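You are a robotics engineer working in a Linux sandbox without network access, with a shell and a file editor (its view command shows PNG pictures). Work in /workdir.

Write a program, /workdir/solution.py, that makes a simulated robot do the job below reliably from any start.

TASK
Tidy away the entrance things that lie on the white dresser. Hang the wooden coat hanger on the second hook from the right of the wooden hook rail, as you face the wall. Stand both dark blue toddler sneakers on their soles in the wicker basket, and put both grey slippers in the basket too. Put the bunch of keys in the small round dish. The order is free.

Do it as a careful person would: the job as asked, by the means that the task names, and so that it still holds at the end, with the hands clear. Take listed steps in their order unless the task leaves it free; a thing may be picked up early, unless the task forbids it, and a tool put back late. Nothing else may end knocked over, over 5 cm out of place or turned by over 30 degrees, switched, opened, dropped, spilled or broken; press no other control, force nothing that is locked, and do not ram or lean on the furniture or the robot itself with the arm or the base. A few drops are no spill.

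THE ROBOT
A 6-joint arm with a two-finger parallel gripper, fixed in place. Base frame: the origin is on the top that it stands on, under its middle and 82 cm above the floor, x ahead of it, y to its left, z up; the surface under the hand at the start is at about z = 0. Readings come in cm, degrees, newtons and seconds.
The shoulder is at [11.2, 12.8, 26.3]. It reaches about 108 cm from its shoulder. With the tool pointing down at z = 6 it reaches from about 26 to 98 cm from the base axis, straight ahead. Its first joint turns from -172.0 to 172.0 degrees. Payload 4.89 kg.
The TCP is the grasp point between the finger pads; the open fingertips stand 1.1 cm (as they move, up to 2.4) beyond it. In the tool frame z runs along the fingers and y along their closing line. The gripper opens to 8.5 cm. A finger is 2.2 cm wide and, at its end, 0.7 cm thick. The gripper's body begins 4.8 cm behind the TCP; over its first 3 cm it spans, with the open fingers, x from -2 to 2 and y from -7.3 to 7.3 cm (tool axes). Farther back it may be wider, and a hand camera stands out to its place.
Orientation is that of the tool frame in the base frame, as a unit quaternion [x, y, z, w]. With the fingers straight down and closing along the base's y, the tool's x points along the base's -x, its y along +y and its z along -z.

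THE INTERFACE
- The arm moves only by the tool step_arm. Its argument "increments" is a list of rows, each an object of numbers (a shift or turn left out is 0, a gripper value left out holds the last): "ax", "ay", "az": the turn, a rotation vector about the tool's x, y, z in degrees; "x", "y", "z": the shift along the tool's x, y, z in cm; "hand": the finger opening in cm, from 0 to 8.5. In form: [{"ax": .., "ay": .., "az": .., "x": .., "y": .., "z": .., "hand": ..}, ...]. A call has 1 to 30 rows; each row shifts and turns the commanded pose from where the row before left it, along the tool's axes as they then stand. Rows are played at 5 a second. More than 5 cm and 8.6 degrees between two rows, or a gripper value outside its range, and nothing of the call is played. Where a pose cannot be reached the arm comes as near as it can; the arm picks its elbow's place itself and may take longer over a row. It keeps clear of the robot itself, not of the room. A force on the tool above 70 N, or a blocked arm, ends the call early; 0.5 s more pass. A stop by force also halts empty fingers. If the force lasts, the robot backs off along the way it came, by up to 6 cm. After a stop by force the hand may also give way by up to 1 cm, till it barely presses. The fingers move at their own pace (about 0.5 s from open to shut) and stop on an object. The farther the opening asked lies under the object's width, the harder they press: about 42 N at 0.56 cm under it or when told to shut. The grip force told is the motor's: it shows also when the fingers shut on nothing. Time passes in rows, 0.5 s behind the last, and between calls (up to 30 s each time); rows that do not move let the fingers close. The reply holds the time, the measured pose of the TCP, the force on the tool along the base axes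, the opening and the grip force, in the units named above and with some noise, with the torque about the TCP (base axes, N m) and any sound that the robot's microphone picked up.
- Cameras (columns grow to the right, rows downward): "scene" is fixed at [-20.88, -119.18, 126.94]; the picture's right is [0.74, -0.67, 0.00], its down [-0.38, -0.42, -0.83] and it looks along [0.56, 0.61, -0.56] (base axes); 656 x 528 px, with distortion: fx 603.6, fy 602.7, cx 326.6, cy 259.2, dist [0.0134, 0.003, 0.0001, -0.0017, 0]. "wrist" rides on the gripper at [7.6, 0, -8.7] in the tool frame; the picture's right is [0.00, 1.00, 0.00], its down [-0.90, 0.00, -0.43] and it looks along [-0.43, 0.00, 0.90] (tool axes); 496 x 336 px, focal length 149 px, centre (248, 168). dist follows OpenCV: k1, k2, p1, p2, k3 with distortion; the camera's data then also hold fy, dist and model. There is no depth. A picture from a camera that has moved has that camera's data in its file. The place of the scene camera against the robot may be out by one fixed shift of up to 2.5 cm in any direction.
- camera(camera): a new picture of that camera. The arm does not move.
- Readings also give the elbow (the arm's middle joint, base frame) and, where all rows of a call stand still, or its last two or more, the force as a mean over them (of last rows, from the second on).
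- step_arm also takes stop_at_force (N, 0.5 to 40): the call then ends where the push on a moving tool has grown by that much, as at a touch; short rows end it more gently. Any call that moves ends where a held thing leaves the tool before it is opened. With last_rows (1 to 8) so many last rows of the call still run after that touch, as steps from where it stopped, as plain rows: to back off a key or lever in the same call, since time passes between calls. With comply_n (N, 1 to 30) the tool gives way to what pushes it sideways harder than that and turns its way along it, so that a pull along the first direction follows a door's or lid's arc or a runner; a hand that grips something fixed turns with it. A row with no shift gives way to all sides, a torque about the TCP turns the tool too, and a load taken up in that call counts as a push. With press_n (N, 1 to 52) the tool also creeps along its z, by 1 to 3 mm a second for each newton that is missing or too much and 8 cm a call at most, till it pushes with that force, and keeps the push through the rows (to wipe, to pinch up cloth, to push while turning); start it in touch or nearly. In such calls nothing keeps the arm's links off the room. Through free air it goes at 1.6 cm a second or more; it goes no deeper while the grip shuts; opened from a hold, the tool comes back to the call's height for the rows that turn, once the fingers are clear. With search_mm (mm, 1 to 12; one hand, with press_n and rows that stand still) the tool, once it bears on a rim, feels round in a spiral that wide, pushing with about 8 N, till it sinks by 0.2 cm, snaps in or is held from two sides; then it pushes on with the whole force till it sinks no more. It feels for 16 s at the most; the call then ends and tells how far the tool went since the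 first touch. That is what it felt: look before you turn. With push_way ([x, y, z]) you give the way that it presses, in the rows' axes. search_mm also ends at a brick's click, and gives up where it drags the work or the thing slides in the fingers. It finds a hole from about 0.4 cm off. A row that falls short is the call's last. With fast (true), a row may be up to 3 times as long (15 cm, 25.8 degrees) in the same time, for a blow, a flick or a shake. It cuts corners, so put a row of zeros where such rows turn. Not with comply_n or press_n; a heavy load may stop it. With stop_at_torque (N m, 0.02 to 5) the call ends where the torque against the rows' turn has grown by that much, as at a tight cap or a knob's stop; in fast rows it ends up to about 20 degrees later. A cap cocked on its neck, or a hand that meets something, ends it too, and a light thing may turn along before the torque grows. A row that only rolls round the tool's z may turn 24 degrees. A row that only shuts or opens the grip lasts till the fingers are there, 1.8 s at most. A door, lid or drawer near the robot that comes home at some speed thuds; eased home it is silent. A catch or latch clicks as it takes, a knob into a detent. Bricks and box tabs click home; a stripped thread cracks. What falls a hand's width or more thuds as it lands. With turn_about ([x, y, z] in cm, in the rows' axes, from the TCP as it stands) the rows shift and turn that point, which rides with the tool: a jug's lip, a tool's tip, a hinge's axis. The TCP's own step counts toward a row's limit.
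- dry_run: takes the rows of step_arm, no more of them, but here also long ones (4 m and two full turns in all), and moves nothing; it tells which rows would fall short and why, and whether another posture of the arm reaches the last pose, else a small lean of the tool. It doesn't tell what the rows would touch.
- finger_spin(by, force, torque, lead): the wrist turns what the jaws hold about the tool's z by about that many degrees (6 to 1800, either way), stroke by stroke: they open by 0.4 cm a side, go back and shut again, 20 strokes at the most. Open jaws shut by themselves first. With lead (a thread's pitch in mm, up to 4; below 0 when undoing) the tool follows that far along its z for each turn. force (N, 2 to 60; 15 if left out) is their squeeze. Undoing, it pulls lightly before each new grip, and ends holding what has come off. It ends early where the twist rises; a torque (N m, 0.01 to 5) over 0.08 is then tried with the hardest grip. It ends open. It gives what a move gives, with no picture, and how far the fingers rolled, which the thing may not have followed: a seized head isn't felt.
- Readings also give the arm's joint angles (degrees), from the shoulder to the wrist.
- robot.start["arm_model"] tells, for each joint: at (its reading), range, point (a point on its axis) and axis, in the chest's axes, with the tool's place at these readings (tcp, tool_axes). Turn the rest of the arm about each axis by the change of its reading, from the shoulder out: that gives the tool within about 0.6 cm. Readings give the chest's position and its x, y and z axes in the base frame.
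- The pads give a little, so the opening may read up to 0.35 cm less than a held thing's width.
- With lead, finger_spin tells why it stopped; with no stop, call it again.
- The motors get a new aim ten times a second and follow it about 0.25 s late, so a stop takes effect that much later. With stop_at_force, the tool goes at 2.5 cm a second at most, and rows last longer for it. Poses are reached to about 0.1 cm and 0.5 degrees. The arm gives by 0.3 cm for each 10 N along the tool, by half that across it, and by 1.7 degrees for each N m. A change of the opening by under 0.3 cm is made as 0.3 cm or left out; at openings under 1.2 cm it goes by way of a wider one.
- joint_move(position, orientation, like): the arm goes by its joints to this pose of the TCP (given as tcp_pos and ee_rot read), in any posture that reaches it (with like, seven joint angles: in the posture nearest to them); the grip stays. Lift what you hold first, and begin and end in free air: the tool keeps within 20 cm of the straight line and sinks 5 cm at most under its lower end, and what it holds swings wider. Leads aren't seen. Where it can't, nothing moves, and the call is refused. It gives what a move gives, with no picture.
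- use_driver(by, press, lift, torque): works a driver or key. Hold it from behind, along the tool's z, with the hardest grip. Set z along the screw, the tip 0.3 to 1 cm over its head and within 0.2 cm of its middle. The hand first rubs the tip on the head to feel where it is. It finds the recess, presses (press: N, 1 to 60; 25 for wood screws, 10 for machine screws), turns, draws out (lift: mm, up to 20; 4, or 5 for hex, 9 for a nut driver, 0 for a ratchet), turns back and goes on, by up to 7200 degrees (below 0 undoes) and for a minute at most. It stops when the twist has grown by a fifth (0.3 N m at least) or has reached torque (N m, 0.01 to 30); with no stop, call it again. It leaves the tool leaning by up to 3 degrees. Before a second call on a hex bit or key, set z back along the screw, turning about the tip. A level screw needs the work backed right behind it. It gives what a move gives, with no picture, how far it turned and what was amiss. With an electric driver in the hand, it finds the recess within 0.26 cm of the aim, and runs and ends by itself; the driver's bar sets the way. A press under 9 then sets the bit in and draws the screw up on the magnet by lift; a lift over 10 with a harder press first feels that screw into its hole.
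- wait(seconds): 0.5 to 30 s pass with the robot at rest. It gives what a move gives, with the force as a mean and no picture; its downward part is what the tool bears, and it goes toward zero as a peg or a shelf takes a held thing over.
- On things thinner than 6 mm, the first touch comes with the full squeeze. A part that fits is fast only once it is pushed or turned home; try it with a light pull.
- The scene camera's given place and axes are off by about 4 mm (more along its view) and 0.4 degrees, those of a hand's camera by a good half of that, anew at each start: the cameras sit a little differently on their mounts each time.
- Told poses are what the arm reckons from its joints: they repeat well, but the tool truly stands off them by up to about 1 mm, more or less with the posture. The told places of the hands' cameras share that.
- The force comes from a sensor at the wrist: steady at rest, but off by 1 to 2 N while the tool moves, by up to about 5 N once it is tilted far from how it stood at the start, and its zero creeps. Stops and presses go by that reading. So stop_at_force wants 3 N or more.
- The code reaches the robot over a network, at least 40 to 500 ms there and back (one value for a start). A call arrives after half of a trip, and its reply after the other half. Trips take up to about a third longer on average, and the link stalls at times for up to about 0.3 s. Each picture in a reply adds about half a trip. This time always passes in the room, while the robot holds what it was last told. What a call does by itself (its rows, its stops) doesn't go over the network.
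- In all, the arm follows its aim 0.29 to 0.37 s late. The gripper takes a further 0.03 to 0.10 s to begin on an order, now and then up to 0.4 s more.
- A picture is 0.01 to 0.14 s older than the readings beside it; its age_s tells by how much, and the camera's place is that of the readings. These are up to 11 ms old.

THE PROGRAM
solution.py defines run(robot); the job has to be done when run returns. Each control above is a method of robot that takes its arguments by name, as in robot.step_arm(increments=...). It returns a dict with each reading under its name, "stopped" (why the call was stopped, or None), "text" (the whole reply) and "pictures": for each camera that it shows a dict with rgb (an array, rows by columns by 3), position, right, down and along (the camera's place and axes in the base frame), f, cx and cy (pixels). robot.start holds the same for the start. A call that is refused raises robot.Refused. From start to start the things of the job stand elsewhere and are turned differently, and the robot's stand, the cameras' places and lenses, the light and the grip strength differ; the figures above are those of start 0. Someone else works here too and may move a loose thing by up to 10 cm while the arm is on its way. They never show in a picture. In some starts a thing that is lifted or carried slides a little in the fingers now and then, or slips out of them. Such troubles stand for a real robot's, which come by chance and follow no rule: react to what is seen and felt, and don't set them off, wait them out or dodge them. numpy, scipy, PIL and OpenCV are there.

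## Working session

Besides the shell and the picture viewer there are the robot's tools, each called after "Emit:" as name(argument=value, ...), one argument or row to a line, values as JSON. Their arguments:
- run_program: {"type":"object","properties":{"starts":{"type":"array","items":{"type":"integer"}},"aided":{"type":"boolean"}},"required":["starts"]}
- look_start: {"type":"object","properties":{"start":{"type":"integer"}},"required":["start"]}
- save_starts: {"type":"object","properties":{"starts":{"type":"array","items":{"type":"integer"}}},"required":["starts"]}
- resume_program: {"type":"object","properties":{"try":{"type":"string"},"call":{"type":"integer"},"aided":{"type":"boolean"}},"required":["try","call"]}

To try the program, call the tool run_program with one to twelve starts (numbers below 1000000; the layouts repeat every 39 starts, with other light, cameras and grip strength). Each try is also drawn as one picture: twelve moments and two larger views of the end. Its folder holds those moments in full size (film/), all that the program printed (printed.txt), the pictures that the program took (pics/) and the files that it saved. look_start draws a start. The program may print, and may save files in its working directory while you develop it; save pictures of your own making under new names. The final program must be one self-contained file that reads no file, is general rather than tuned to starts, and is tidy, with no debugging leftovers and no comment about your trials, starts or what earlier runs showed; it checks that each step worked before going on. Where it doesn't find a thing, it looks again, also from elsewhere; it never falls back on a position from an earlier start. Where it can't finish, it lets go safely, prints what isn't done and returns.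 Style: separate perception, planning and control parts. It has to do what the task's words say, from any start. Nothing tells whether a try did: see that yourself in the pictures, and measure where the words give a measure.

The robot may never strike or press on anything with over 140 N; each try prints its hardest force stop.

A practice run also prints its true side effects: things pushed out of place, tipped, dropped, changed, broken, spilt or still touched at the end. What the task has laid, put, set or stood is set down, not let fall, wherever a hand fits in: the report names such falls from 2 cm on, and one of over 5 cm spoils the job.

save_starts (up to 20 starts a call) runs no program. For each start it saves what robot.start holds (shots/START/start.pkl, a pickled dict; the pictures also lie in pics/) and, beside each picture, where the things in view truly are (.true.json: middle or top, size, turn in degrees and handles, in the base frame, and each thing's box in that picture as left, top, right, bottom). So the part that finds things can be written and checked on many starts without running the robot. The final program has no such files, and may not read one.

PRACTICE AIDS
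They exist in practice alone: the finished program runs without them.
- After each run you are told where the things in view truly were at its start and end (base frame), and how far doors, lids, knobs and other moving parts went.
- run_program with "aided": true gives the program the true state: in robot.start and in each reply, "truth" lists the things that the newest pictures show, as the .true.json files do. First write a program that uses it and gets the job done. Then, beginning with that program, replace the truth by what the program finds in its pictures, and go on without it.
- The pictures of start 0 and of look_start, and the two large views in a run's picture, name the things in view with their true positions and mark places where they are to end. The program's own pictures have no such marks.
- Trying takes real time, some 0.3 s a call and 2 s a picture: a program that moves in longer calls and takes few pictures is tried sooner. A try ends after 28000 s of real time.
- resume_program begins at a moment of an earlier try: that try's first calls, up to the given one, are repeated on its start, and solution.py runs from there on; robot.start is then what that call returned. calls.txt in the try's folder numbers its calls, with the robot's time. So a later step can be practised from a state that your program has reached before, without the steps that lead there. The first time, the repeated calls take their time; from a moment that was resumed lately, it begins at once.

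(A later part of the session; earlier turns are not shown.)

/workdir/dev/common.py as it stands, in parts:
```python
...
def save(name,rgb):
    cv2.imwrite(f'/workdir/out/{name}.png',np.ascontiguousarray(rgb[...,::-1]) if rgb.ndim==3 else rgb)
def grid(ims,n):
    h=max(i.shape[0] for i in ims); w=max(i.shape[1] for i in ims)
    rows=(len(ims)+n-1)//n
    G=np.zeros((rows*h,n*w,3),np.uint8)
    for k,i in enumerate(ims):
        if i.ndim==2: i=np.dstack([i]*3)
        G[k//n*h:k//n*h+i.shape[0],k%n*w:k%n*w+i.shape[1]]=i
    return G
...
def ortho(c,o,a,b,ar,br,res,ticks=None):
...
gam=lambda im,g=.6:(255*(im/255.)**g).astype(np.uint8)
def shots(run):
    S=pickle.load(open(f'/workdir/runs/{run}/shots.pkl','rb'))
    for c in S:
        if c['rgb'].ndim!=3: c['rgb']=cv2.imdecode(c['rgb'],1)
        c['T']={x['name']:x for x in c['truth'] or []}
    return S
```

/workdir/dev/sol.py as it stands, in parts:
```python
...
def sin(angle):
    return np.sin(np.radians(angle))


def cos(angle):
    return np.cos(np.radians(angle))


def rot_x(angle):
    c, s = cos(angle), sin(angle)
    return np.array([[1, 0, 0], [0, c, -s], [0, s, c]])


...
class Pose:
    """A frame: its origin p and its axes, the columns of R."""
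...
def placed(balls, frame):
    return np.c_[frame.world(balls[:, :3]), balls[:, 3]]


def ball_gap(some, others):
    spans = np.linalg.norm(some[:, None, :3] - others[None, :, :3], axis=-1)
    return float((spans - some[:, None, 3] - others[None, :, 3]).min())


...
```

```bash
cd /workdir; cat runs/009_start14/trials.txt
```

```text
pitch 0 rel 0: z -0.08 span 4.9 w 3.68->3.68 sq 24 fz 0.2..4.8 HELD tilt 3 turn -2
pitch 0 rel 180: z -0.08 span 4.9 w 3.68->3.68 sq 20 fz 0.0..4.6 HELD tilt 1 turn -2
pitch 0 rel 30: z -0.07 span 6.1 w 3.68->3.68 sq 20 fz 0.0..4.7 HELD tilt 0 turn -1
pitch 0 rel -150: z -0.07 span 6.1 w 3.55->3.55 sq 19 fz -0.3..5.7 HELD tilt 0 turn 10
pitch 0 rel -30: z -0.09 span 6.1 w 4.29->4.29 sq 23 fz 0.3..5.2 HELD tilt 1 turn -15
0 150 unreachable
pitch 0 rel 60: z -0.12 span 7.0 w 6.91->6.91 sq 22 fz -0.3..0.6 HELD tilt 0 turn -1
pitch 0 rel -120: z -0.08 span 7.0 w 6.91->6.91 sq 22 fz -0.3..0.1 HELD tilt 0 turn 0
pitch 0 rel -60: z -0.11 span 7.0 w 6.96->6.96 sq 19 fz -0.4..0.8 HELD tilt 0 turn 0
pitch 0 rel 120: z -0.09 span 7.0 w 6.96->6.96 sq 19 fz -0.6..0.7 HELD tilt 0 turn 0
pitch 0 rel 90: z -0.10 span 7.0 w 7.01->7.01 sq 19 fz -0.5..0.2 HELD tilt 0 turn 0
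pitch 0 rel -90: z -0.10 span 7.0 w 7.01->7.01 sq 19 fz -0.2..0.4 HELD tilt 0 turn 0
pitch 0 rel 15: z -0.07 span 4.9 w 3.12->2.91 sq 8 fz -0.6..8.0 lost tilt 0 turn 1
pitch 0 rel -15: z -0.10 span 4.9 w 4.24->4.24 sq 24 fz -0.2..3.9 HELD tilt 0 turn -3
pitch 0 rel 165: z -0.06 span 4.9 w 4.24->3.55 sq 24 fz -0.3..3.4 lost tilt 0 turn -4
pitch 0 rel -165: z -0.07 span 4.9 w 3.76->3.76 sq 20 fz -0.2..4.8 lost tilt 0 turn -15
pitch 20 rel 0: z -0.09 span 4.9 w 2.80->2.40 sq 12 fz 0.9..7.9 lost tilt 0 turn -11
pitch 20 rel 180: z -0.07 span 4.9 w 3.71->3.07 sq 20 fz -1.2..2.8 lost tilt 0 turn 1
pitch 20 rel 30: z -0.08 span 6.1 w 2.91->2.37 sq 20 fz 0.0..7.6 lost tilt 0 turn -2
pitch 20 rel -150: z -0.09 span 6.1 w 3.28->2.72 sq 18 fz -0.8..6.0 lost tilt 0 turn 17
pitch 20 rel -30: z -0.07 span 6.1 w 3.92->3.92 sq 7 fz 0.8..2.6 HELD tilt 1 turn -19
pitch 20 rel 150: z -0.08 span 6.1 w 4.48->4.48 sq 21 fz -1.5..0.0 HELD tilt 0 turn -9
pitch 20 rel 60: z -0.10 span 7.0 w 4.45->4.45 sq 24 fz -0.4..2.7 HELD tilt 6 turn -3
pitch 20 rel -120: z -0.11 span 7.0 w 3.92->3.33 sq 19 fz -0.1..3.2 lost tilt 0 turn 12
pitch 20 rel -60: z -0.09 span 7.0 w 4.48->3.81 sq 24 fz 0.4..3.2 lost tilt 0 turn 6
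pitch 20 rel 120: z -0.12 span 7.0 w 6.96->6.37 sq 19 fz -1.4..0.2 lost tilt 0 turn -1
pitch 20 rel 90: z -0.12 span 7.0 w 7.01->7.01 sq 19 fz -1.1..-0.1 HELD tilt 0 turn 0
pitch 20 rel -90: z -0.11 span 7.0 w 7.01->7.01 sq 20 fz -0.2..1.2 HELD tilt 0 turn 1
pitch 20 rel 15: z -0.09 span 4.9 w 2.48->2.27 sq 6 fz 0.9..6.9 lost tilt 0 turn -12
pitch 20 rel -15: z -0.09 span 4.9 w 3.87->3.87 sq 24 fz 0.6..4.8 HELD tilt 0 turn -3
pitch 20 rel 165: z -0.06 span 4.9 w 4.08->4.03 sq 1 fz -1.4..-0.8 lost tilt 0 turn 3
pitch 20 rel -165: z -0.09 span 4.9 w 3.44->3.44 sq 20 fz -1.4..3.1 HELD tilt 0 turn -1
40 0 unreachable
pitch 40 rel 180: z -0.11 span 4.9 w 3.17->3.12 sq 20 fz -2.9..2.4 HELD tilt 1 turn -12
40 30 unreachable
40 -150 unreachable
pitch 40 rel -30: z -0.09 span 6.1 w 4.40->4.40 sq 19 fz 1.8..4.1 HELD tilt 0 turn -9
pitch 40 rel 150: z -0.09 span 6.1 w 4.48->4.48 sq 19 fz -2.4..-0.8 HELD tilt 0 turn -9
40 60 unreachable
40 -120 unreachable
pitch 40 rel -60: z -0.11 span 7.0 w 4.45->3.84 sq 20 fz -0.3..0.7 lost tilt 0 turn 2
pitch 40 rel 120: z -0.11 span 7.0 w 4.40->4.40 sq 20 fz -1.7..0.7 HELD tilt 6 turn 3
40 90 unreachable
pitch 40 rel -90: z -0.14 span 7.0 w 7.01->6.40 sq 19 fz -1.0..0.3 lost tilt 0 turn 0
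pitch 40 rel 15: z -0.08 span 4.9 w 4.16->4.03 sq 2 fz 1.6..2.8 lost tilt 0 turn 2
pitch 40 rel -15: z -0.08 span 4.9 w 4.45->3.81 sq 20 fz 2.0..4.5 lost tilt 0 turn -1
pitch 40 rel 165: z -0.09 span 4.9 w 3.81->3.76 sq 20 fz -2.7..1.2 HELD tilt 1 turn 0
pitch 40 rel -165: z -0.07 span 4.9 w 3.47->3.47 sq 0 fz -2.7..0.7 lost tilt 0 turn -8
```

```bash
cd /workdir/dev; cat > thread.py <<'E'
from sol import *
def poly(P,n=6): P=np.array(P,float); return np.vstack([np.linspace(a,b,n) for a,b in zip(P,P[1:])])
prong=poly([(-2.65,69.9),(0,66.6),(.8,66.0),(1.5,65.85),(3.7,66.1)],14); J=poly([(-.45,63.9),(-.35,62.6),(.2,61.7),(1.2,61.35),(2.2,61.6),(3,62.5),(3.6,63.1)])
H=np.vstack([prong,J]); H=np.c_[np.zeros(len(H)),H[:,0]-5.5,H[:,1],np.full(len(H),.4)]
wire=np.vstack([poly([(-2.7,7.9),(-2.7,8.7)]),[(2.7*cos(a),8.7+2.7*sin(a)) for a in range(180,-41,-5)],poly([(2.07,6.96),(.6,5.8),(-.1,4.9),(-.15,3.2)])])
B=np.vstack([np.c_[wire,np.zeros(len(wire)),np.full(len(wire),.16)],[[x,3.3-.08*x*x-d,0,.7] for x in np.linspace(-3,3,13) for d in (.7,1.4,2.1,2.8)]]); B[:,1]-=8.7
for tilt in (0,12,20,28):
    print('tilt',tilt)
    for v in (-9.5,-8.2,-7.2,-6.2,-5.4,-4.8,-4.2):
        best=max((ball_gap(placed(B,Pose((x,v,z),rot_x(90-tilt))),H),x,z) for x in np.arange(-.6,1.7,.2) for z in np.arange(-2.2,2,.15)+np.interp(v,prong[:,0]-5.5,prong[:,1]))
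        print('  v %.1f gap %.2f x %.1f z %.1f'%(v,*best),end=';')
    print()
for tilt in (0,6,12,20):
    print(tilt,[round(ball_gap(placed(B,Pose((x,-4.3,66.42)-rot_x(90-tilt)@(0,2.45,0),rot_x(90-tilt))),H[len(prong):]),2) for x in (-.4,0,.4,.8)])
E
python3 thread.py
python3 -c "
from common import *
from lib0 import rz
ims=[]
for r in ['008_start7','008_start26','008_start34','008_start2']:
    c=[c for c in shots(r) if 'dish' in c['tag']][0]; p=np.array(c['T']['key dish']['top'])
    for z in (2.4,):
        p[2]=z; ims.append(gam(ortho(c,p,np.array([1,0,0]),np.array([0,1,0]),(-8,8),(-8,8),.04,1),.9))
    print((c['position']-p).round(1),c['T'].get('trinket dish'))
save('a',grid(ims,4))"
```

```text
tilt 0
  v -9.5 gap 2.34 x 0.0 z 69.8;  v -8.2 gap 1.22 x 0.2 z 69.1;  v -7.2 gap 0.51 x 0.0 z 67.7;  v -6.2 gap 0.40 x 1.0 z 66.6;  v -5.4 gap 0.54 x 1.4 z 66.1;  v -4.8 gap 0.70 x 1.4 z 65.8;  v -4.2 gap 0.72 x 1.4 z 65.6;
tilt 12
  v -9.5 gap 2.39 x 0.0 z 70.1;  v -8.2 gap 1.87 x 0.2 z 69.8;  v -7.2 gap 1.51 x 0.2 z 68.8;  v -6.2 gap 0.93 x 1.2 z 67.4;  v -5.4 gap 0.74 x 1.4 z 66.6;  v -4.8 gap 0.74 x 1.4 z 66.1;  v -4.2 gap 0.74 x 1.4 z 65.8;
tilt 20
  v -9.5 gap 2.45 x 0.0 z 70.4;  v -8.2 gap 1.94 x 0.2 z 70.0;  v -7.2 gap 1.84 x 0.2 z 68.9;  v -6.2 gap 1.34 x 0.8 z 68.4;  v -5.4 gap 0.84 x 1.2 z 66.0;  v -4.8 gap 0.74 x 1.4 z 66.6;  v -4.2 gap 0.74 x 1.4 z 65.8;
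tilt 28
  v -9.5 gap 2.48 x 0.0 z 70.5;  v -8.2 gap 2.03 x 0.0 z 69.8;  v -7.2 gap 1.94 x 0.2 z 68.9;  v -6.2 gap 1.73 x 0.4 z 68.3;  v -5.4 gap 1.26 x 0.8 z 68.5;  v -4.8 gap 0.83 x 1.2 z 65.5;  v -4.2 gap 0.74 x 1.4 z 65.9;
0 [-0.22, 0.09, 0.4, 0.72]
6 [-0.09, 0.17, 0.49, 0.8]
12 [0.0, 0.24, 0.55, 0.87]
20 [0.29, 0.5, 0.77, 1.05]
[-0.1  0.1 21.6] {'name': 'trinket dish', 'centre': [103.4, -3.6, 1.2], 'size': [11.0, 11.0, 2.4], 'yaw': 9.0, 'tilt': 0, 'foot_top_z': [0.0, 2.4]}
[ 0.  -0.1 21.6] {'name': 'trinket dish', 'centre': [60.6, -57.3, 1.2], 'size': [11.0, 11.0, 2.4], 'yaw': -104.0, 'tilt': 0, 'foot_top_z': [0.0, 2.4]}
[-3.1  2.9 21.2] {'name': 'trinket dish', 'centre': [72.9, -74.4, 1.2], 'size': [11.0, 11.0, 2.4], 'yaw': -145.0, 'tilt': 0, 'foot_top_z': [0.0, 2.4]}
[-0.   0.2 21.7] {'name': 'trinket dish', 'centre': [37.5, -4.3, 1.2], 'size': [11.0, 11.0, 2.4], 'yaw': -171.0, 'tilt': 0, 'foot_top_z': [0.0, 2.4]}
```

View /workdir/out/a.png

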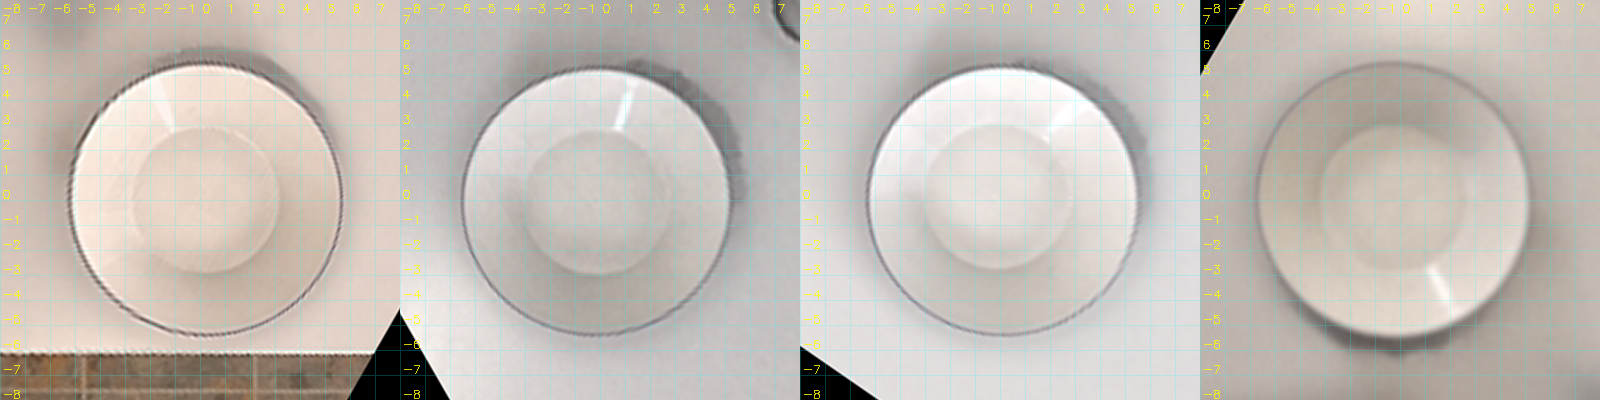

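```bash
cd /workdir/dev; ls; ls ../runs; cat src/00_head.py src/10_geometry.py src/20_things.py
```

```text
build.sh
common.py
e1.py
e2.py
e3.py
e4.py
e5.py
e6.py
lib0.py
sheet.py
shim.py
sol.py
src
thread.py
003_start0
004_start0
005_start0
006_start0
007_start0
007_start1
007_start3
008_start17
008_start19
008_start2
008_start26
008_start34
008_start7
009_start14
"""Tidy the entrance things on the dresser.

The hanger goes on the second hook from the right, the sneakers and slippers
into the basket, the keys into the dish.  The file has these parts: geometry,
the shapes of the things, perception, planning, control, and the job itself.
Lengths are in cm, angles in degrees, places in the robot's base frame.
"""
import itertools
from dataclasses import dataclass, field, replace

import cv2
import numpy as np
from scipy import ndimage, optimize
from scipy.spatial.transform import Rotation


# =============================================================================
# Geometry
# =============================================================================

UP = np.array([0.0, 0.0, 1.0])


def sin(angle):
    return np.sin(np.radians(angle))


def cos(angle):
    return np.cos(np.radians(angle))


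def rot_x(angle):
    c, s = cos(angle), sin(angle)
    return np.array([[1, 0, 0], [0, c, -s], [0, s, c]])


def rot_y(angle):
    c, s = cos(angle), sin(angle)
    return np.array([[c, 0, s], [0, 1, 0], [-s, 0, c]])


def rot_z(angle):
    c, s = cos(angle), sin(angle)
    return np.array([[c, -s, 0], [s, c, 0], [0, 0, 1]])


def heading(angle):
    return np.array([cos(angle), sin(angle), 0.0])


def bearing(vector):
    return float(np.degrees(np.arctan2(vector[1], vector[0])))


def wrap(angle):
    return (angle + 180.0) % 360.0 - 180.0


def unit(vector):
    vector = np.asarray(vector, float)
    return vector / (np.linalg.norm(vector, axis=-1, keepdims=True) + 1e-12)


def apart(a, b):
    """The level distance between two points."""
    return float(np.hypot(a[0] - b[0], a[1] - b[1]))


class Pose:
    """A frame: its origin p and its axes, the columns of R."""

    def __init__(self, p=(0, 0, 0), R=None):
        self.p = np.array(p, float)
        self.R = np.eye(3) if R is None else np.array(R, float)

    @staticmethod
    def flat(x, y, yaw, z=0.0):
        return Pose((x, y, z), rot_z(yaw))

    @property
    def yaw(self):
        return bearing(self.R[:, 0])

    def __matmul__(self, other):
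        return Pose(self.p + self.R @ other.p, self.R @ other.R)

    def inverse(self):
        return Pose(-self.R.T @ self.p, self.R.T)

    def world(self, points):
        return np.asarray(points, float) @ self.R.T + self.p

    def local(self, points):
        return (np.asarray(points, float) - self.p) @ self.R

    def moved(self, shift):
        return Pose(self.p + shift, self.R)

    def back(self, distance):
        """The frame drawn back along its own z."""
        return self.moved(-distance * self.R[:, 2])

    def turn_to(self, other):
        """The rotation vector, in this frame's axes, that leads to the other's."""
        return Rotation.from_matrix(self.R.T @ other.R).as_rotvec(degrees=True)

    def gap(self, other):
        """Distance and angle to another frame."""
        return (float(np.linalg.norm(other.p - self.p)),
                float(np.linalg.norm(self.turn_to(other))))

    def toward(self, other, share):
        turn = Rotation.from_rotvec(share * self.turn_to(other), degrees=True)
        return Pose(self.p + share * (other.p - self.p), self.R @ turn.as_matrix())


@dataclass
class Box:
    """A box that spans low..high in a frame."""
    frame: Pose
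    low: tuple
    high: tuple

    def distance(self, points):
        local = self.frame.local(points)
        out = np.maximum(np.subtract(self.low, local), local - self.high)
        return np.linalg.norm(np.maximum(out, 0), axis=-1) + np.minimum(out.max(-1), 0)


# ---- The arm and the hand ---------------------------------------------------

SHOULDER = np.array([6.0, 0.0, 26.3])     # on the first joint's axis
UPPER_ARM, FOREARM, SIDE_OFFSET, WRIST_LINK, TOOL_LENGTH = 42.5, 39.2, 13.4, 10.0, 24.2
JOINT_RANGE = np.array([[-168, 168], [-45, 108], [11, 160],
                        [-62, 270], [9, 166], [-173.5, 173.5]], float)
TOOL_DOWN = np.diag([-1.0, 1.0, -1.0])
LENS = np.array([7.6, 0.0, -8.7])         # the wrist camera in the tool frame
FULL_OPENING = 8.5
FINGER_HALF_WIDTH = 1.1


def link_frames(q):
    """Frames of upper arm, forearm, wrist and tool at the joint angles q."""
    swing = rot_z(q[0])
    upper = Pose(SHOULDER, swing @ rot_y(q[1]))
    fore = upper @ Pose((0, 0, UPPER_ARM), rot_y(q[2]))
    wrist = fore @ Pose((0, SIDE_OFFSET, FOREARM), rot_y(-q[3]))
    tool = wrist @ Pose((WRIST_LINK, 0, 0), rot_x(90 - q[4]) @ TOOL_DOWN @ rot_z(q[5]))
    return upper, fore, wrist, tool.back(-TOOL_LENGTH)


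def tool_at(q):
    return link_frames(q)[3]


def joints_for(tool, slack=0.0):
    """The joint angles for a tool pose, elbow up, or None where there are none."""
    centre = tool.back(TOOL_LENGTH).p - SHOULDER
    radius = np.hypot(centre[0], centre[1])
    if radius < SIDE_OFFSET + 2:
        return None
    q1 = wrap(bearing(centre) - np.degrees(np.arcsin(SIDE_OFFSET / radius)))
    swing = rot_z(q1)
    along = swing.T @ tool.R[:, 2]
    q5 = np.degrees(np.arccos(np.clip(along[1], -1, 1)))
    pitch = bearing((-along[2], -along[0]))
    x, _, z = swing.T @ centre - WRIST_LINK * rot_y(pitch)[:, 0]
    bend = (x * x + z * z - UPPER_ARM ** 2 - FOREARM ** 2) / (2 * UPPER_ARM * FOREARM)
    if abs(bend) > 1:
        return None
    q3 = np.degrees(np.arccos(bend))
    q2 = bearing((z, x)) - bearing((UPPER_ARM + FOREARM * bend, FOREARM * sin(q3)))
    q4 = (q2 + q3 - pitch + 76) % 360 - 76
    roll = (swing @ rot_y(pitch) @ rot_x(90 - q5) @ TOOL_DOWN).T @ tool.R
    q = np.array([q1, q2, q3, q4, q5, bearing(roll[:, 0])])
    inside = (q >= JOINT_RANGE[:, 0] - slack) & (q <= JOINT_RANGE[:, 1] + slack)
    return q if inside.all() else None


def fingertip(opening):
    """How far the fingertips stand beyond the TCP; they swing forward as they shut."""
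    return np.sqrt(5.715 ** 2 - (opening / 2 - 0.65) ** 2) - 3.34


def tool_axes(yaw, pitch=0.0, lean=0.0):
    """Axes of a tool that points down with its camera toward yaw.

    Pitch swings the fingers toward the camera's side, which lifts the camera;
    lean swings them to the left of it.
    """
    return rot_z(yaw) @ rot_x(lean) @ rot_y(-pitch) @ np.diag([1.0, -1.0, -1.0])


# =============================================================================
# The things: each in its own frame, with the origin under its middle
# =============================================================================

@dataclass(eq=False)
class Kind:
    """A kind of thing: its looks for perception and its bulk for planning."""
    name: str
    balls: np.ndarray                        # rows of x, y, z, radius
    parts: list = field(default_factory=list)


def ball_row(start, end, radius, count):
    return np.c_[np.linspace(start, end, count), np.full(count, radius)]


SNEAKER = Kind("sneaker", np.vstack([
    ball_row((-5.2, 0, 2.2), (-1.5, 0, 2.2), 2.2, 3),
    ball_row((-5.2, 0, 4.3), (-1.5, 0, 5.0), 2.1, 3),
    [[1.0, 0, 2.7, 2.7], [3.2, 1.3, 1.9, 1.9], [3.2, -1.3, 1.9, 1.9], [5.6, 0, 1.8, 1.8]]]))
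SLIPPER = Kind("slipper", np.vstack([
    ball_row((-5.6, 0, 2.0), (0.5, 0, 2.3), 2.1, 4),
    [[3.2, 1.2, 1.6, 1.6], [3.2, -1.2, 1.6, 1.6], [6.0, 0, 1.5, 1.5]]]))
KEYS = Kind("keys", np.array([[-2.5, 0, 0.4, 0.9], [-0.8, 1.3, 0.4, 0.9], [-0.8, -1.3, 0.4, 0.9],
                              [2.0, 2.5, 0.4, 0.6], [2.0, -2.5, 0.4, 0.6], [2.9, 0, 0.4, 0.6]]))
DISH_RADIUS, DISH_HEIGHT = 5.7, 2.4
DISH = Kind("dish", np.array([[*heading(a)[:2] * 5.2, 1.9, 0.6] for a in range(0, 360, 12)]))

HANGER_LOOP = np.array([0.0, 8.7, 0.7])      # the middle of its wire hook
HANGER_LOOP_RADIUS = 2.7
HANGER_SLOPE = 32.0
HANGER = Kind("hanger", np.vstack([
    ball_row((-16.8, -8.3, 0.7), (-2, 0.8, 0.7), 1.5, 7),
    ball_row((16.8, -8.3, 0.7), (2, 0.8, 0.7), 1.5, 7),
    ball_row((-15.5, -11.1, 0.7), (15.5, -11.1, 0.7), 0.7, 11),
    [[*(HANGER_LOOP + HANGER_LOOP_RADIUS * heading(a)), 0.4] for a in range(-45, 181, 45)]]))

BASKET_FLOOR, BASKET_HEIGHT = 0.8, 13.0
BASKET_INSIDE = np.array([15.1, 9.6])        # half the size of its floor
BASKET_OUTSIDE = np.array([18.0, 12.0])      # half the size over its rim
BASKET_FLARE = 5.0

# The rail's frame lies on the wall, under the rail's middle at the height of the
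# dresser's top: x runs to the right and y into the wall.
HOOK_SPACING = 13.75
HOOK_TIP = np.array([0.0, -8.2, 70.0])       # the axis of a hook's upper prong
HOOK_SADDLE = np.array([0.0, -4.4, 66.0])
```

```bash
cd /workdir/dev; cat src/40_planning.py src/50_control.py
```

```text
# =============================================================================
# Planning: what is in the way, routes, and where to look, grip and let go
# =============================================================================

ROBOT_STAND = [Box(Pose(), (-16, -19, 0), (19, 14, 10.5)),      # base plate
               Box(Pose(), (-1.5, -7.5, 0), (13.5, 7.5, 33)),   # first joint
               Box(Pose(), (-12, -19, 0), (-4, -11, 85)),       # mast
               Box(Pose(), (-14, -21, 82), (0, -7, 98))]        # mast head
UPPER_ARM_BALLS = np.vstack([[[0, 14, 0, 6.3]], ball_row((0, 13.8, 8), (0, 13.8, 35), 4.8, 5),
                             [[0, 14, UPPER_ARM, 6.3]]])
FOREARM_BALLS = np.vstack([[[0, 2, 0, 6.2]], ball_row((0, 0.7, 8), (0, 0.7, 32), 4.2, 5),
                           ball_row((0, -1.5, FOREARM), (0, 6, FOREARM), 4.3, 3)])
WRIST_BALLS = ball_row((-2.2, 0, 0), (6, 0, 0), 4.3, 3)
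CLUTTER_HEIGHT = 8.0
FINGER_BALLS = 12                          # the first of hand_balls


def hand_balls(opening):
    """Balls that cover the hand, in the tool frame."""
    tip, pad = fingertip(opening), opening / 2
    sides = list(itertools.product((-1, 1), (-1, 1)))
    knuckle = (4.7 + 0.13 * opening - 0.004 * opening ** 2 + 0.35, -6.3 - 0.28 * opening)
    balls = [[0.5 * a, b * (pad + 0.65), tip - back, 0.65]
             for back in (0.65, 1.9, 3.2) for a, b in sides]
    for y, z in np.linspace((pad + 2.15, tip - 5.1), knuckle, 3):
        balls += [[a, b * y, z, 1.1] for a, b in sides]
    balls += [[0, 2.2, -8.8, 3.0], [0, -2.2, -8.8, 3.0], [-4, 0, -10.7, 2.1],
              [8.2, 0.6, -10, 2.0], [8.2, -0.6, -10, 2.0], [5.3, 0, -12, 1.2]]
    return np.vstack([balls, ball_row((0, 0, -12.8), (0, 0, -26.5), 4.3, 5)])


def placed(balls, frame):
    return np.c_[frame.world(balls[:, :3]), balls[:, 3]]


def ball_gap(some, others):
    spans = np.linalg.norm(some[:, None, :3] - others[None, :, :3], axis=-1)
    return float((spans - some[:, None, 3] - others[None, :, 3]).min())


def box_gap(balls, boxes):
    return min([float((box.distance(balls[:, :3]) - balls[:, 3]).min()) for box in boxes],
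               default=np.inf)


@dataclass
class Obstacles:
    """What the robot has to keep off, besides itself and the dresser's top."""
    boxes: list = field(default_factory=list)
    things: list = field(default_factory=list)       # arrays of balls

    def gap(self, balls):
        return min([box_gap(balls, self.boxes)] + [ball_gap(balls, t) for t in self.things])

    def clearance(self, q, opening, load=None):
        """The least gap of the robot, with its load, to anything."""
        upper, fore, wrist, tool = link_frames(q)
        upper, fore = placed(UPPER_ARM_BALLS, upper), placed(FOREARM_BALLS, fore)
        wrist, hand = placed(WRIST_BALLS, wrist), placed(hand_balls(opening), tool)
        arm = np.vstack([upper[3:], fore, wrist, hand[FINGER_BALLS:]])
        front = hand if load is None else np.vstack([hand, placed(load, tool)])
        every = np.vstack([upper[3:], fore, wrist, front])
        return min(self.gap(every), float((arm[:, 2] - arm[:, 3]).min()),
                   box_gap(every, ROBOT_STAND), ball_gap(np.vstack([wrist, front]), upper),
                   ball_gap(front, fore[:6]))

    def clearance_along(self, poses, opening, load=None):
        """The least gap over tool poses that follow each other; -inf if one is out of reach."""
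        least, before = np.inf, None
        for pose in poses:
            q = joints_for(pose)
            if q is None or (before is not None and np.abs(q - before).max() > 60):
                return -np.inf
            least, before = min(least, self.clearance(q, opening, load)), q
        return least


def wall_boxes(wall, with_fittings=True):
    """The wall, and the layer before it in which hooks and cupboards stand out."""
    boxes = [Box(wall, (-200, 0, -10), (200, 50, 250))]
    if with_fittings:
        boxes.append(Box(wall, (-200, -11.5, 36), (200, 0, 80)))
    return boxes


def basket_walls(basket):
    walls = []
    for turn in range(4):
        out, half = BASKET_INSIDE[turn % 2], BASKET_OUTSIDE[1 - turn % 2]
        foot = basket @ Pose(R=rot_z(90 * turn)) @ Pose((out, 0, 0), rot_y(BASKET_FLARE))
        walls.append(Box(foot, (0, -half, 0), (1.5, half, BASKET_HEIGHT + 0.2)))
    return walls


def travel_obstacles(wall, basket):
    """For free travel everything on the dresser counts as one layer of clutter."""
    clutter = Box(Pose(), (-200, -200, -10), (200, 200, CLUTTER_HEIGHT))
    solid = Box(basket, (*-BASKET_OUTSIDE, 0), (*BASKET_OUTSIDE, BASKET_HEIGHT))
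    return Obstacles(wall_boxes(wall) + [clutter, solid])


def plan_route(start, goal, obstacles, opening, load=None):
    """Joint angles to pass through from start to goal, or None if no way is clear."""
    def gap(q):
        return obstacles.clearance(q, opening, load)

    def clear(a, b):
        steps = np.linspace(a, b, 2 + int(np.abs(b - a) @ (0.4, 0.4, 0.3, 0.15, 0.15, 0.15)))
        near_end = np.minimum(np.abs(steps - start).max(1), np.abs(steps - goal).max(1)) < 12
        return all(gap(q) >= (end_margin if near else margin) for q, near in zip(steps, near_end))

    def shifted(q, inward, rise):
        tool = tool_at(q)
        return joints_for(tool.moved(rise * UP - inward * heading(bearing(tool.p - SHOULDER))))

    ends = min(gap(start), gap(goal))
    margin, end_margin = np.clip(ends - 0.3, 0.8, 2.0), min(ends - 0.3, 2.0)
    routes = [[start, goal]]
    for inward, rise in [(0, 6), (0, 12), (8, 8), (8, 18), (18, 0), (18, 12), (-10, 12), (30, 10)]:
        a, b = shifted(start, inward, rise), shifted(goal, inward, rise)
        routes += [[start, *via, goal] for via in ([a], [b], [a, b])
                   if all(q is not None for q in via)]
    for swing, lift, bend in itertools.product((0, -25, 25, -50, 50), (5, 25), (105, 75)):
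        hub = (start + goal) / 2
        hub[:5] = hub[0] + swing, lift, bend, lift + bend, 90
        routes.append([start, hub, goal])
        routes.append([start, np.r_[hub[:5], start[5]], np.r_[hub[:5], goal[5]], goal])
    routes.sort(key=lambda r: np.sum(np.abs(np.diff(r, axis=0)) @ (1, 1, 0.7, 0.3, 0.3, 0.1)))
    return next((r for r in routes if all(map(clear, r, r[1:]))), None)


def plan_look(target, toward, distance, obstacles, now, opening, load=None, wide=None):
    """A tool pose whose camera sees target from about that direction and distance.

    The target comes to lie in the part of the picture that the hand leaves free,
    and the picture's long side along the direction wide, if one is given.
    """
    toward = unit(toward)
    side = unit(np.cross(toward, UP if abs(toward[2]) < 0.9 else (1, 0, 0)))
    base = np.c_[side, np.cross(toward, side), toward]
    options = []
    for tilt in range(0, 61, 10):
        for way, roll, scale in itertools.product(range(0, 360 if tilt else 1, 45),
                                                  range(0, 360, 30), (1, 1.25, 1.55)):
            axes = base @ rot_z(way) @ rot_x(tilt) @ rot_z(roll - way)
            pose = Pose(target - axes @ (LENS + (0, 0, distance * scale)), axes)
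            q = joints_for(pose)
            if q is not None:
                effort = np.abs(q - now) @ (0.05, 0.05, 0.05, 0.05, 0.05, 0.08)
                askew = 0 if wide is None else 50 * (1 - (axes[:, 1] @ wide) ** 2)
                options.append((askew + tilt + 60 * (scale - 1) + effort, q, pose))
    options.sort(key=lambda option: option[0])
    return next((pose for _, q, pose in options
                 if obstacles.clearance(q, opening, load) > 2.5), None)


@dataclass
class Grasp:
    """Where the tool takes a thing, how wide it opens, and where it comes from."""
    tool: Pose
    opening: float
    hover: Pose
    width: float                     # the opening to expect once it holds


@dataclass
class Drop:
    """Where the tool sets a thing down, and where it comes from."""
    tool: Pose
    hover: Pose


def way_in(hover, tool, steps=5):
    return [hover.toward(tool, share) for share in np.linspace(0, 1, steps)]


def best_of(options, clearance_of, enough, least=0.0):
    """The cheapest (cost, option) that is clear enough, else the best trade of both."""
    best, best_value = None, -np.inf
    for cost, option in sorted(options, key=lambda pair: pair[0]):
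        if 30 * enough - cost <= best_value:
            break
        gap = clearance_of(option)
        value = 30 * min(gap, enough) - cost
        if gap >= least and value > best_value:
            best, best_value = option, value
    return best


def plan_shoe_grasp(kind, shoe, obstacles):
    """Take an upright shoe across its waist, tilting only as far as room and reach ask."""
    height = 4.0 if kind is SNEAKER else 2.9
    options = []
    for flip, along, skew, (opening, aside), pitch, lean in itertools.product(
            (0, 180), (-2.3, -3.8), (0, -7, 7), ((7.2, 0), (6.2, 0), (7.8, 1.1), (7.8, -1.1)),
            (0, 12, 24, 36, -12, -24), (0, 8, -8, 16, -16, 24, -24, 32, -32)):
        cost = (10 * (flip > 0) + 6 * (along < -3) + abs(skew) + 8 * (opening != 7.2)
                + 0.5 * abs(pitch) + 1.2 * abs(lean))
        options.append((cost, (flip, along, skew, opening, aside, pitch, lean)))

    def grasp(flip, along, skew, opening, aside, pitch, lean):
        axes = tool_axes(shoe.yaw + flip + skew, pitch, lean)
        point = shoe.world((along, aside, height + 0.02 * abs(lean)))
        tool = Pose(point, axes)
        return Grasp(tool, opening, tool.back(7).moved(6 * UP), 4.3)

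    def clearance(option):
        g = grasp(*option)
        if joints_for(g.tool) is None:
            return -np.inf
        fingers = placed(hand_balls(g.opening)[:FINGER_BALLS], g.tool)
        gap = min(obstacles.clearance_along([g.tool], g.opening),
                  (fingers[:, 2] - fingers[:, 3]).min() + 0.8)
        if gap > 0:
            poses = [g.hover, *way_in(g.tool.back(7), g.tool, 4)]
            gap = min(gap, obstacles.clearance_along(poses, g.opening))
        return gap

    option = best_of(options, clearance, enough=1.2)
    return None if option is None else grasp(*option)


def plan_shoe_drop(kind, hold, width, basket, slot, obstacles):
    """Stand a held shoe crosswise in the basket, slot cm from its middle.

    hold is the shoe's pose in the tool frame.  Beside the basket's end the hand
    only has room if it leans inward, and the shoe with it.
    """
    load = placed(kind.balls, hold)
    options = []
    for toe, roll, pitch, across, inward in itertools.product(
            (90, -90), range(-28, 29, 4), (0, 6, -6, 12, -12), (0, 0.8, -0.8), (0, 0.4)):
        if kind is SLIPPER or abs(roll) <= 16:
            cost = abs(roll) * (1.5 if kind is SNEAKER else 0.5) + 1.5 * abs(pitch) \
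                + 5 * abs(across) + 20 * inward
            options.append((cost, (toe, roll, pitch, across, inward)))

    def drop(toe, roll, pitch, across, inward):
        axes = rot_y(roll) @ rot_z(toe) @ rot_y(pitch)
        sole = np.array([[-6.5, 1.8, 0], [-6.5, -1.8, 0], [4, 2.8, 0], [4, -2.8, 0]]) @ axes.T
        spot = (slot - np.sign(slot) * inward, across, BASKET_FLOOR - sole[:, 2].min())
        tool = basket @ Pose(spot, axes) @ hold.inverse()
        return Drop(tool, tool.moved((BASKET_HEIGHT + 2.5) * UP))

    def clearance(option):
        d = drop(*option)
        gap = obstacles.clearance_along([d.tool], width + RELEASE_GAP)
        if gap > -1:
            gap = min(gap, obstacles.clearance_along(way_in(d.hover, d.tool), width, load) + 0.4)
        return gap

    option = best_of(options, clearance, enough=0.7, least=-0.6)
    return None if option is None else drop(*option)


RELEASE_GAP = 1.0


def flat_grasp(point, yaw, pitch, opening, width):
    """A grasp of something that lies flat: the fingertips end just over the dresser."""
    axes = tool_axes(yaw, pitch)
    tips = np.array([point[0], point[1], FINGER_HALF_WIDTH * abs(sin(pitch))])
    tool = Pose(tips, axes).back(fingertip(width))
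    return Grasp(tool, opening, tool.back(6).moved(5 * UP), width)


# =============================================================================
# Control: moving the arm and the fingers
# =============================================================================

class Trouble(Exception):
    """A step could not be done as planned."""


class Arm:
    """The robot's controls in terms of tool poses."""

    MAX_ROWS = 30

    def __init__(self, robot):
        self.robot = robot
        self._read(robot.start)
        self.aim = self.pose                 # the commanded pose

    def _read(self, reply):
        self.pose = Pose(reply["tcp_pos"], Rotation.from_quat(reply["ee_rot"]).as_matrix())
        self.joints = np.delete(np.array(reply["joint angles"], float), 2)
        self.opening = float(reply["gripper_width"])
        self.squeeze = float(reply["gripper_force"])
        self.force = np.array(reply["contact_force"], float)
        self.stopped = reply["stopped"]

    def _play(self, poses, opening=None, **options):
        """One call through the poses.  True if it ran to its end."""
        rows = []
        for before, after in zip([self.aim, *poses], poses):
            steps = [*before.local(after.p), *before.turn_to(after)]
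            rows.append(dict(zip(("x", "y", "z", "ax", "ay", "az"), map(float, steps))))
            if opening is not None:
                rows[-1]["hand"] = float(np.clip(opening, 0, FULL_OPENING))
        self._read(self.robot.step_arm(increments=rows, **options))
        distance, angle = self.pose.gap(poses[-1])
        arrived = not self.stopped and distance < 1.0 and angle < 3.0
        self.aim = poses[-1] if arrived else self.pose
        return arrived

    def _follow(self, path, step, opening=None, **options):
        """Follow closely spaced poses, starting and ending gently."""
        gaps = np.array([a.gap(b) for a, b in zip(path, path[1:])])
        marks = np.r_[0, np.cumsum((gaps / (step, min(8.0, 2.5 * step))).max(1) + 1e-9)]
        calls = int(np.ceil(marks[-1] / (self.MAX_ROWS - 3)))
        length = marks[-1] / calls
        count = int(np.ceil(length + 2)) if length > 1 else 1
        pace = np.minimum(1, np.minimum(np.arange(1, count + 1), np.arange(count, 0, -1)) / 3)
        for call in range(calls):
            at = np.interp(length * (call + np.cumsum(pace) / pace.sum()), marks, range(len(path)))
            index = np.minimum(at.astype(int), len(path) - 2)
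            poses = [path[i].toward(path[i + 1], a - i) for i, a in zip(index, at)]
            if not self._play(poses, opening, **options):
                return False
        return True

    def straight(self, goal, step=2.0, touch=None, opening=None):
        """Move in a straight line; with touch, stop at that force.  True on arrival."""
        options = {} if touch is None else {"stop_at_force": touch}
        return self._follow([self.aim, goal], step, opening, **options)

    def along(self, route, goal, step=4.0, opening=None):
        """Move through a route of joint angles to the goal.  True on arrival."""
        path = [self.aim]
        for a, b in zip(route, route[1:]):
            path += map(tool_at, np.linspace(a, b, 2 + int(np.abs(b - a).max() / 2))[1:])
        path[-1] = goal
        return self._follow(path, step, opening)

    def fingers(self, opening):
        self._play([self.aim] * 2, opening)

    def holds(self, least):
        return self.opening > least and self.squeeze > 5

    def picture(self, camera="wrist"):
        reply = self.robot.camera(camera=camera)
        if "tcp_pos" in reply:
            self._read(reply)
        return reply["pictures"][camera]
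```

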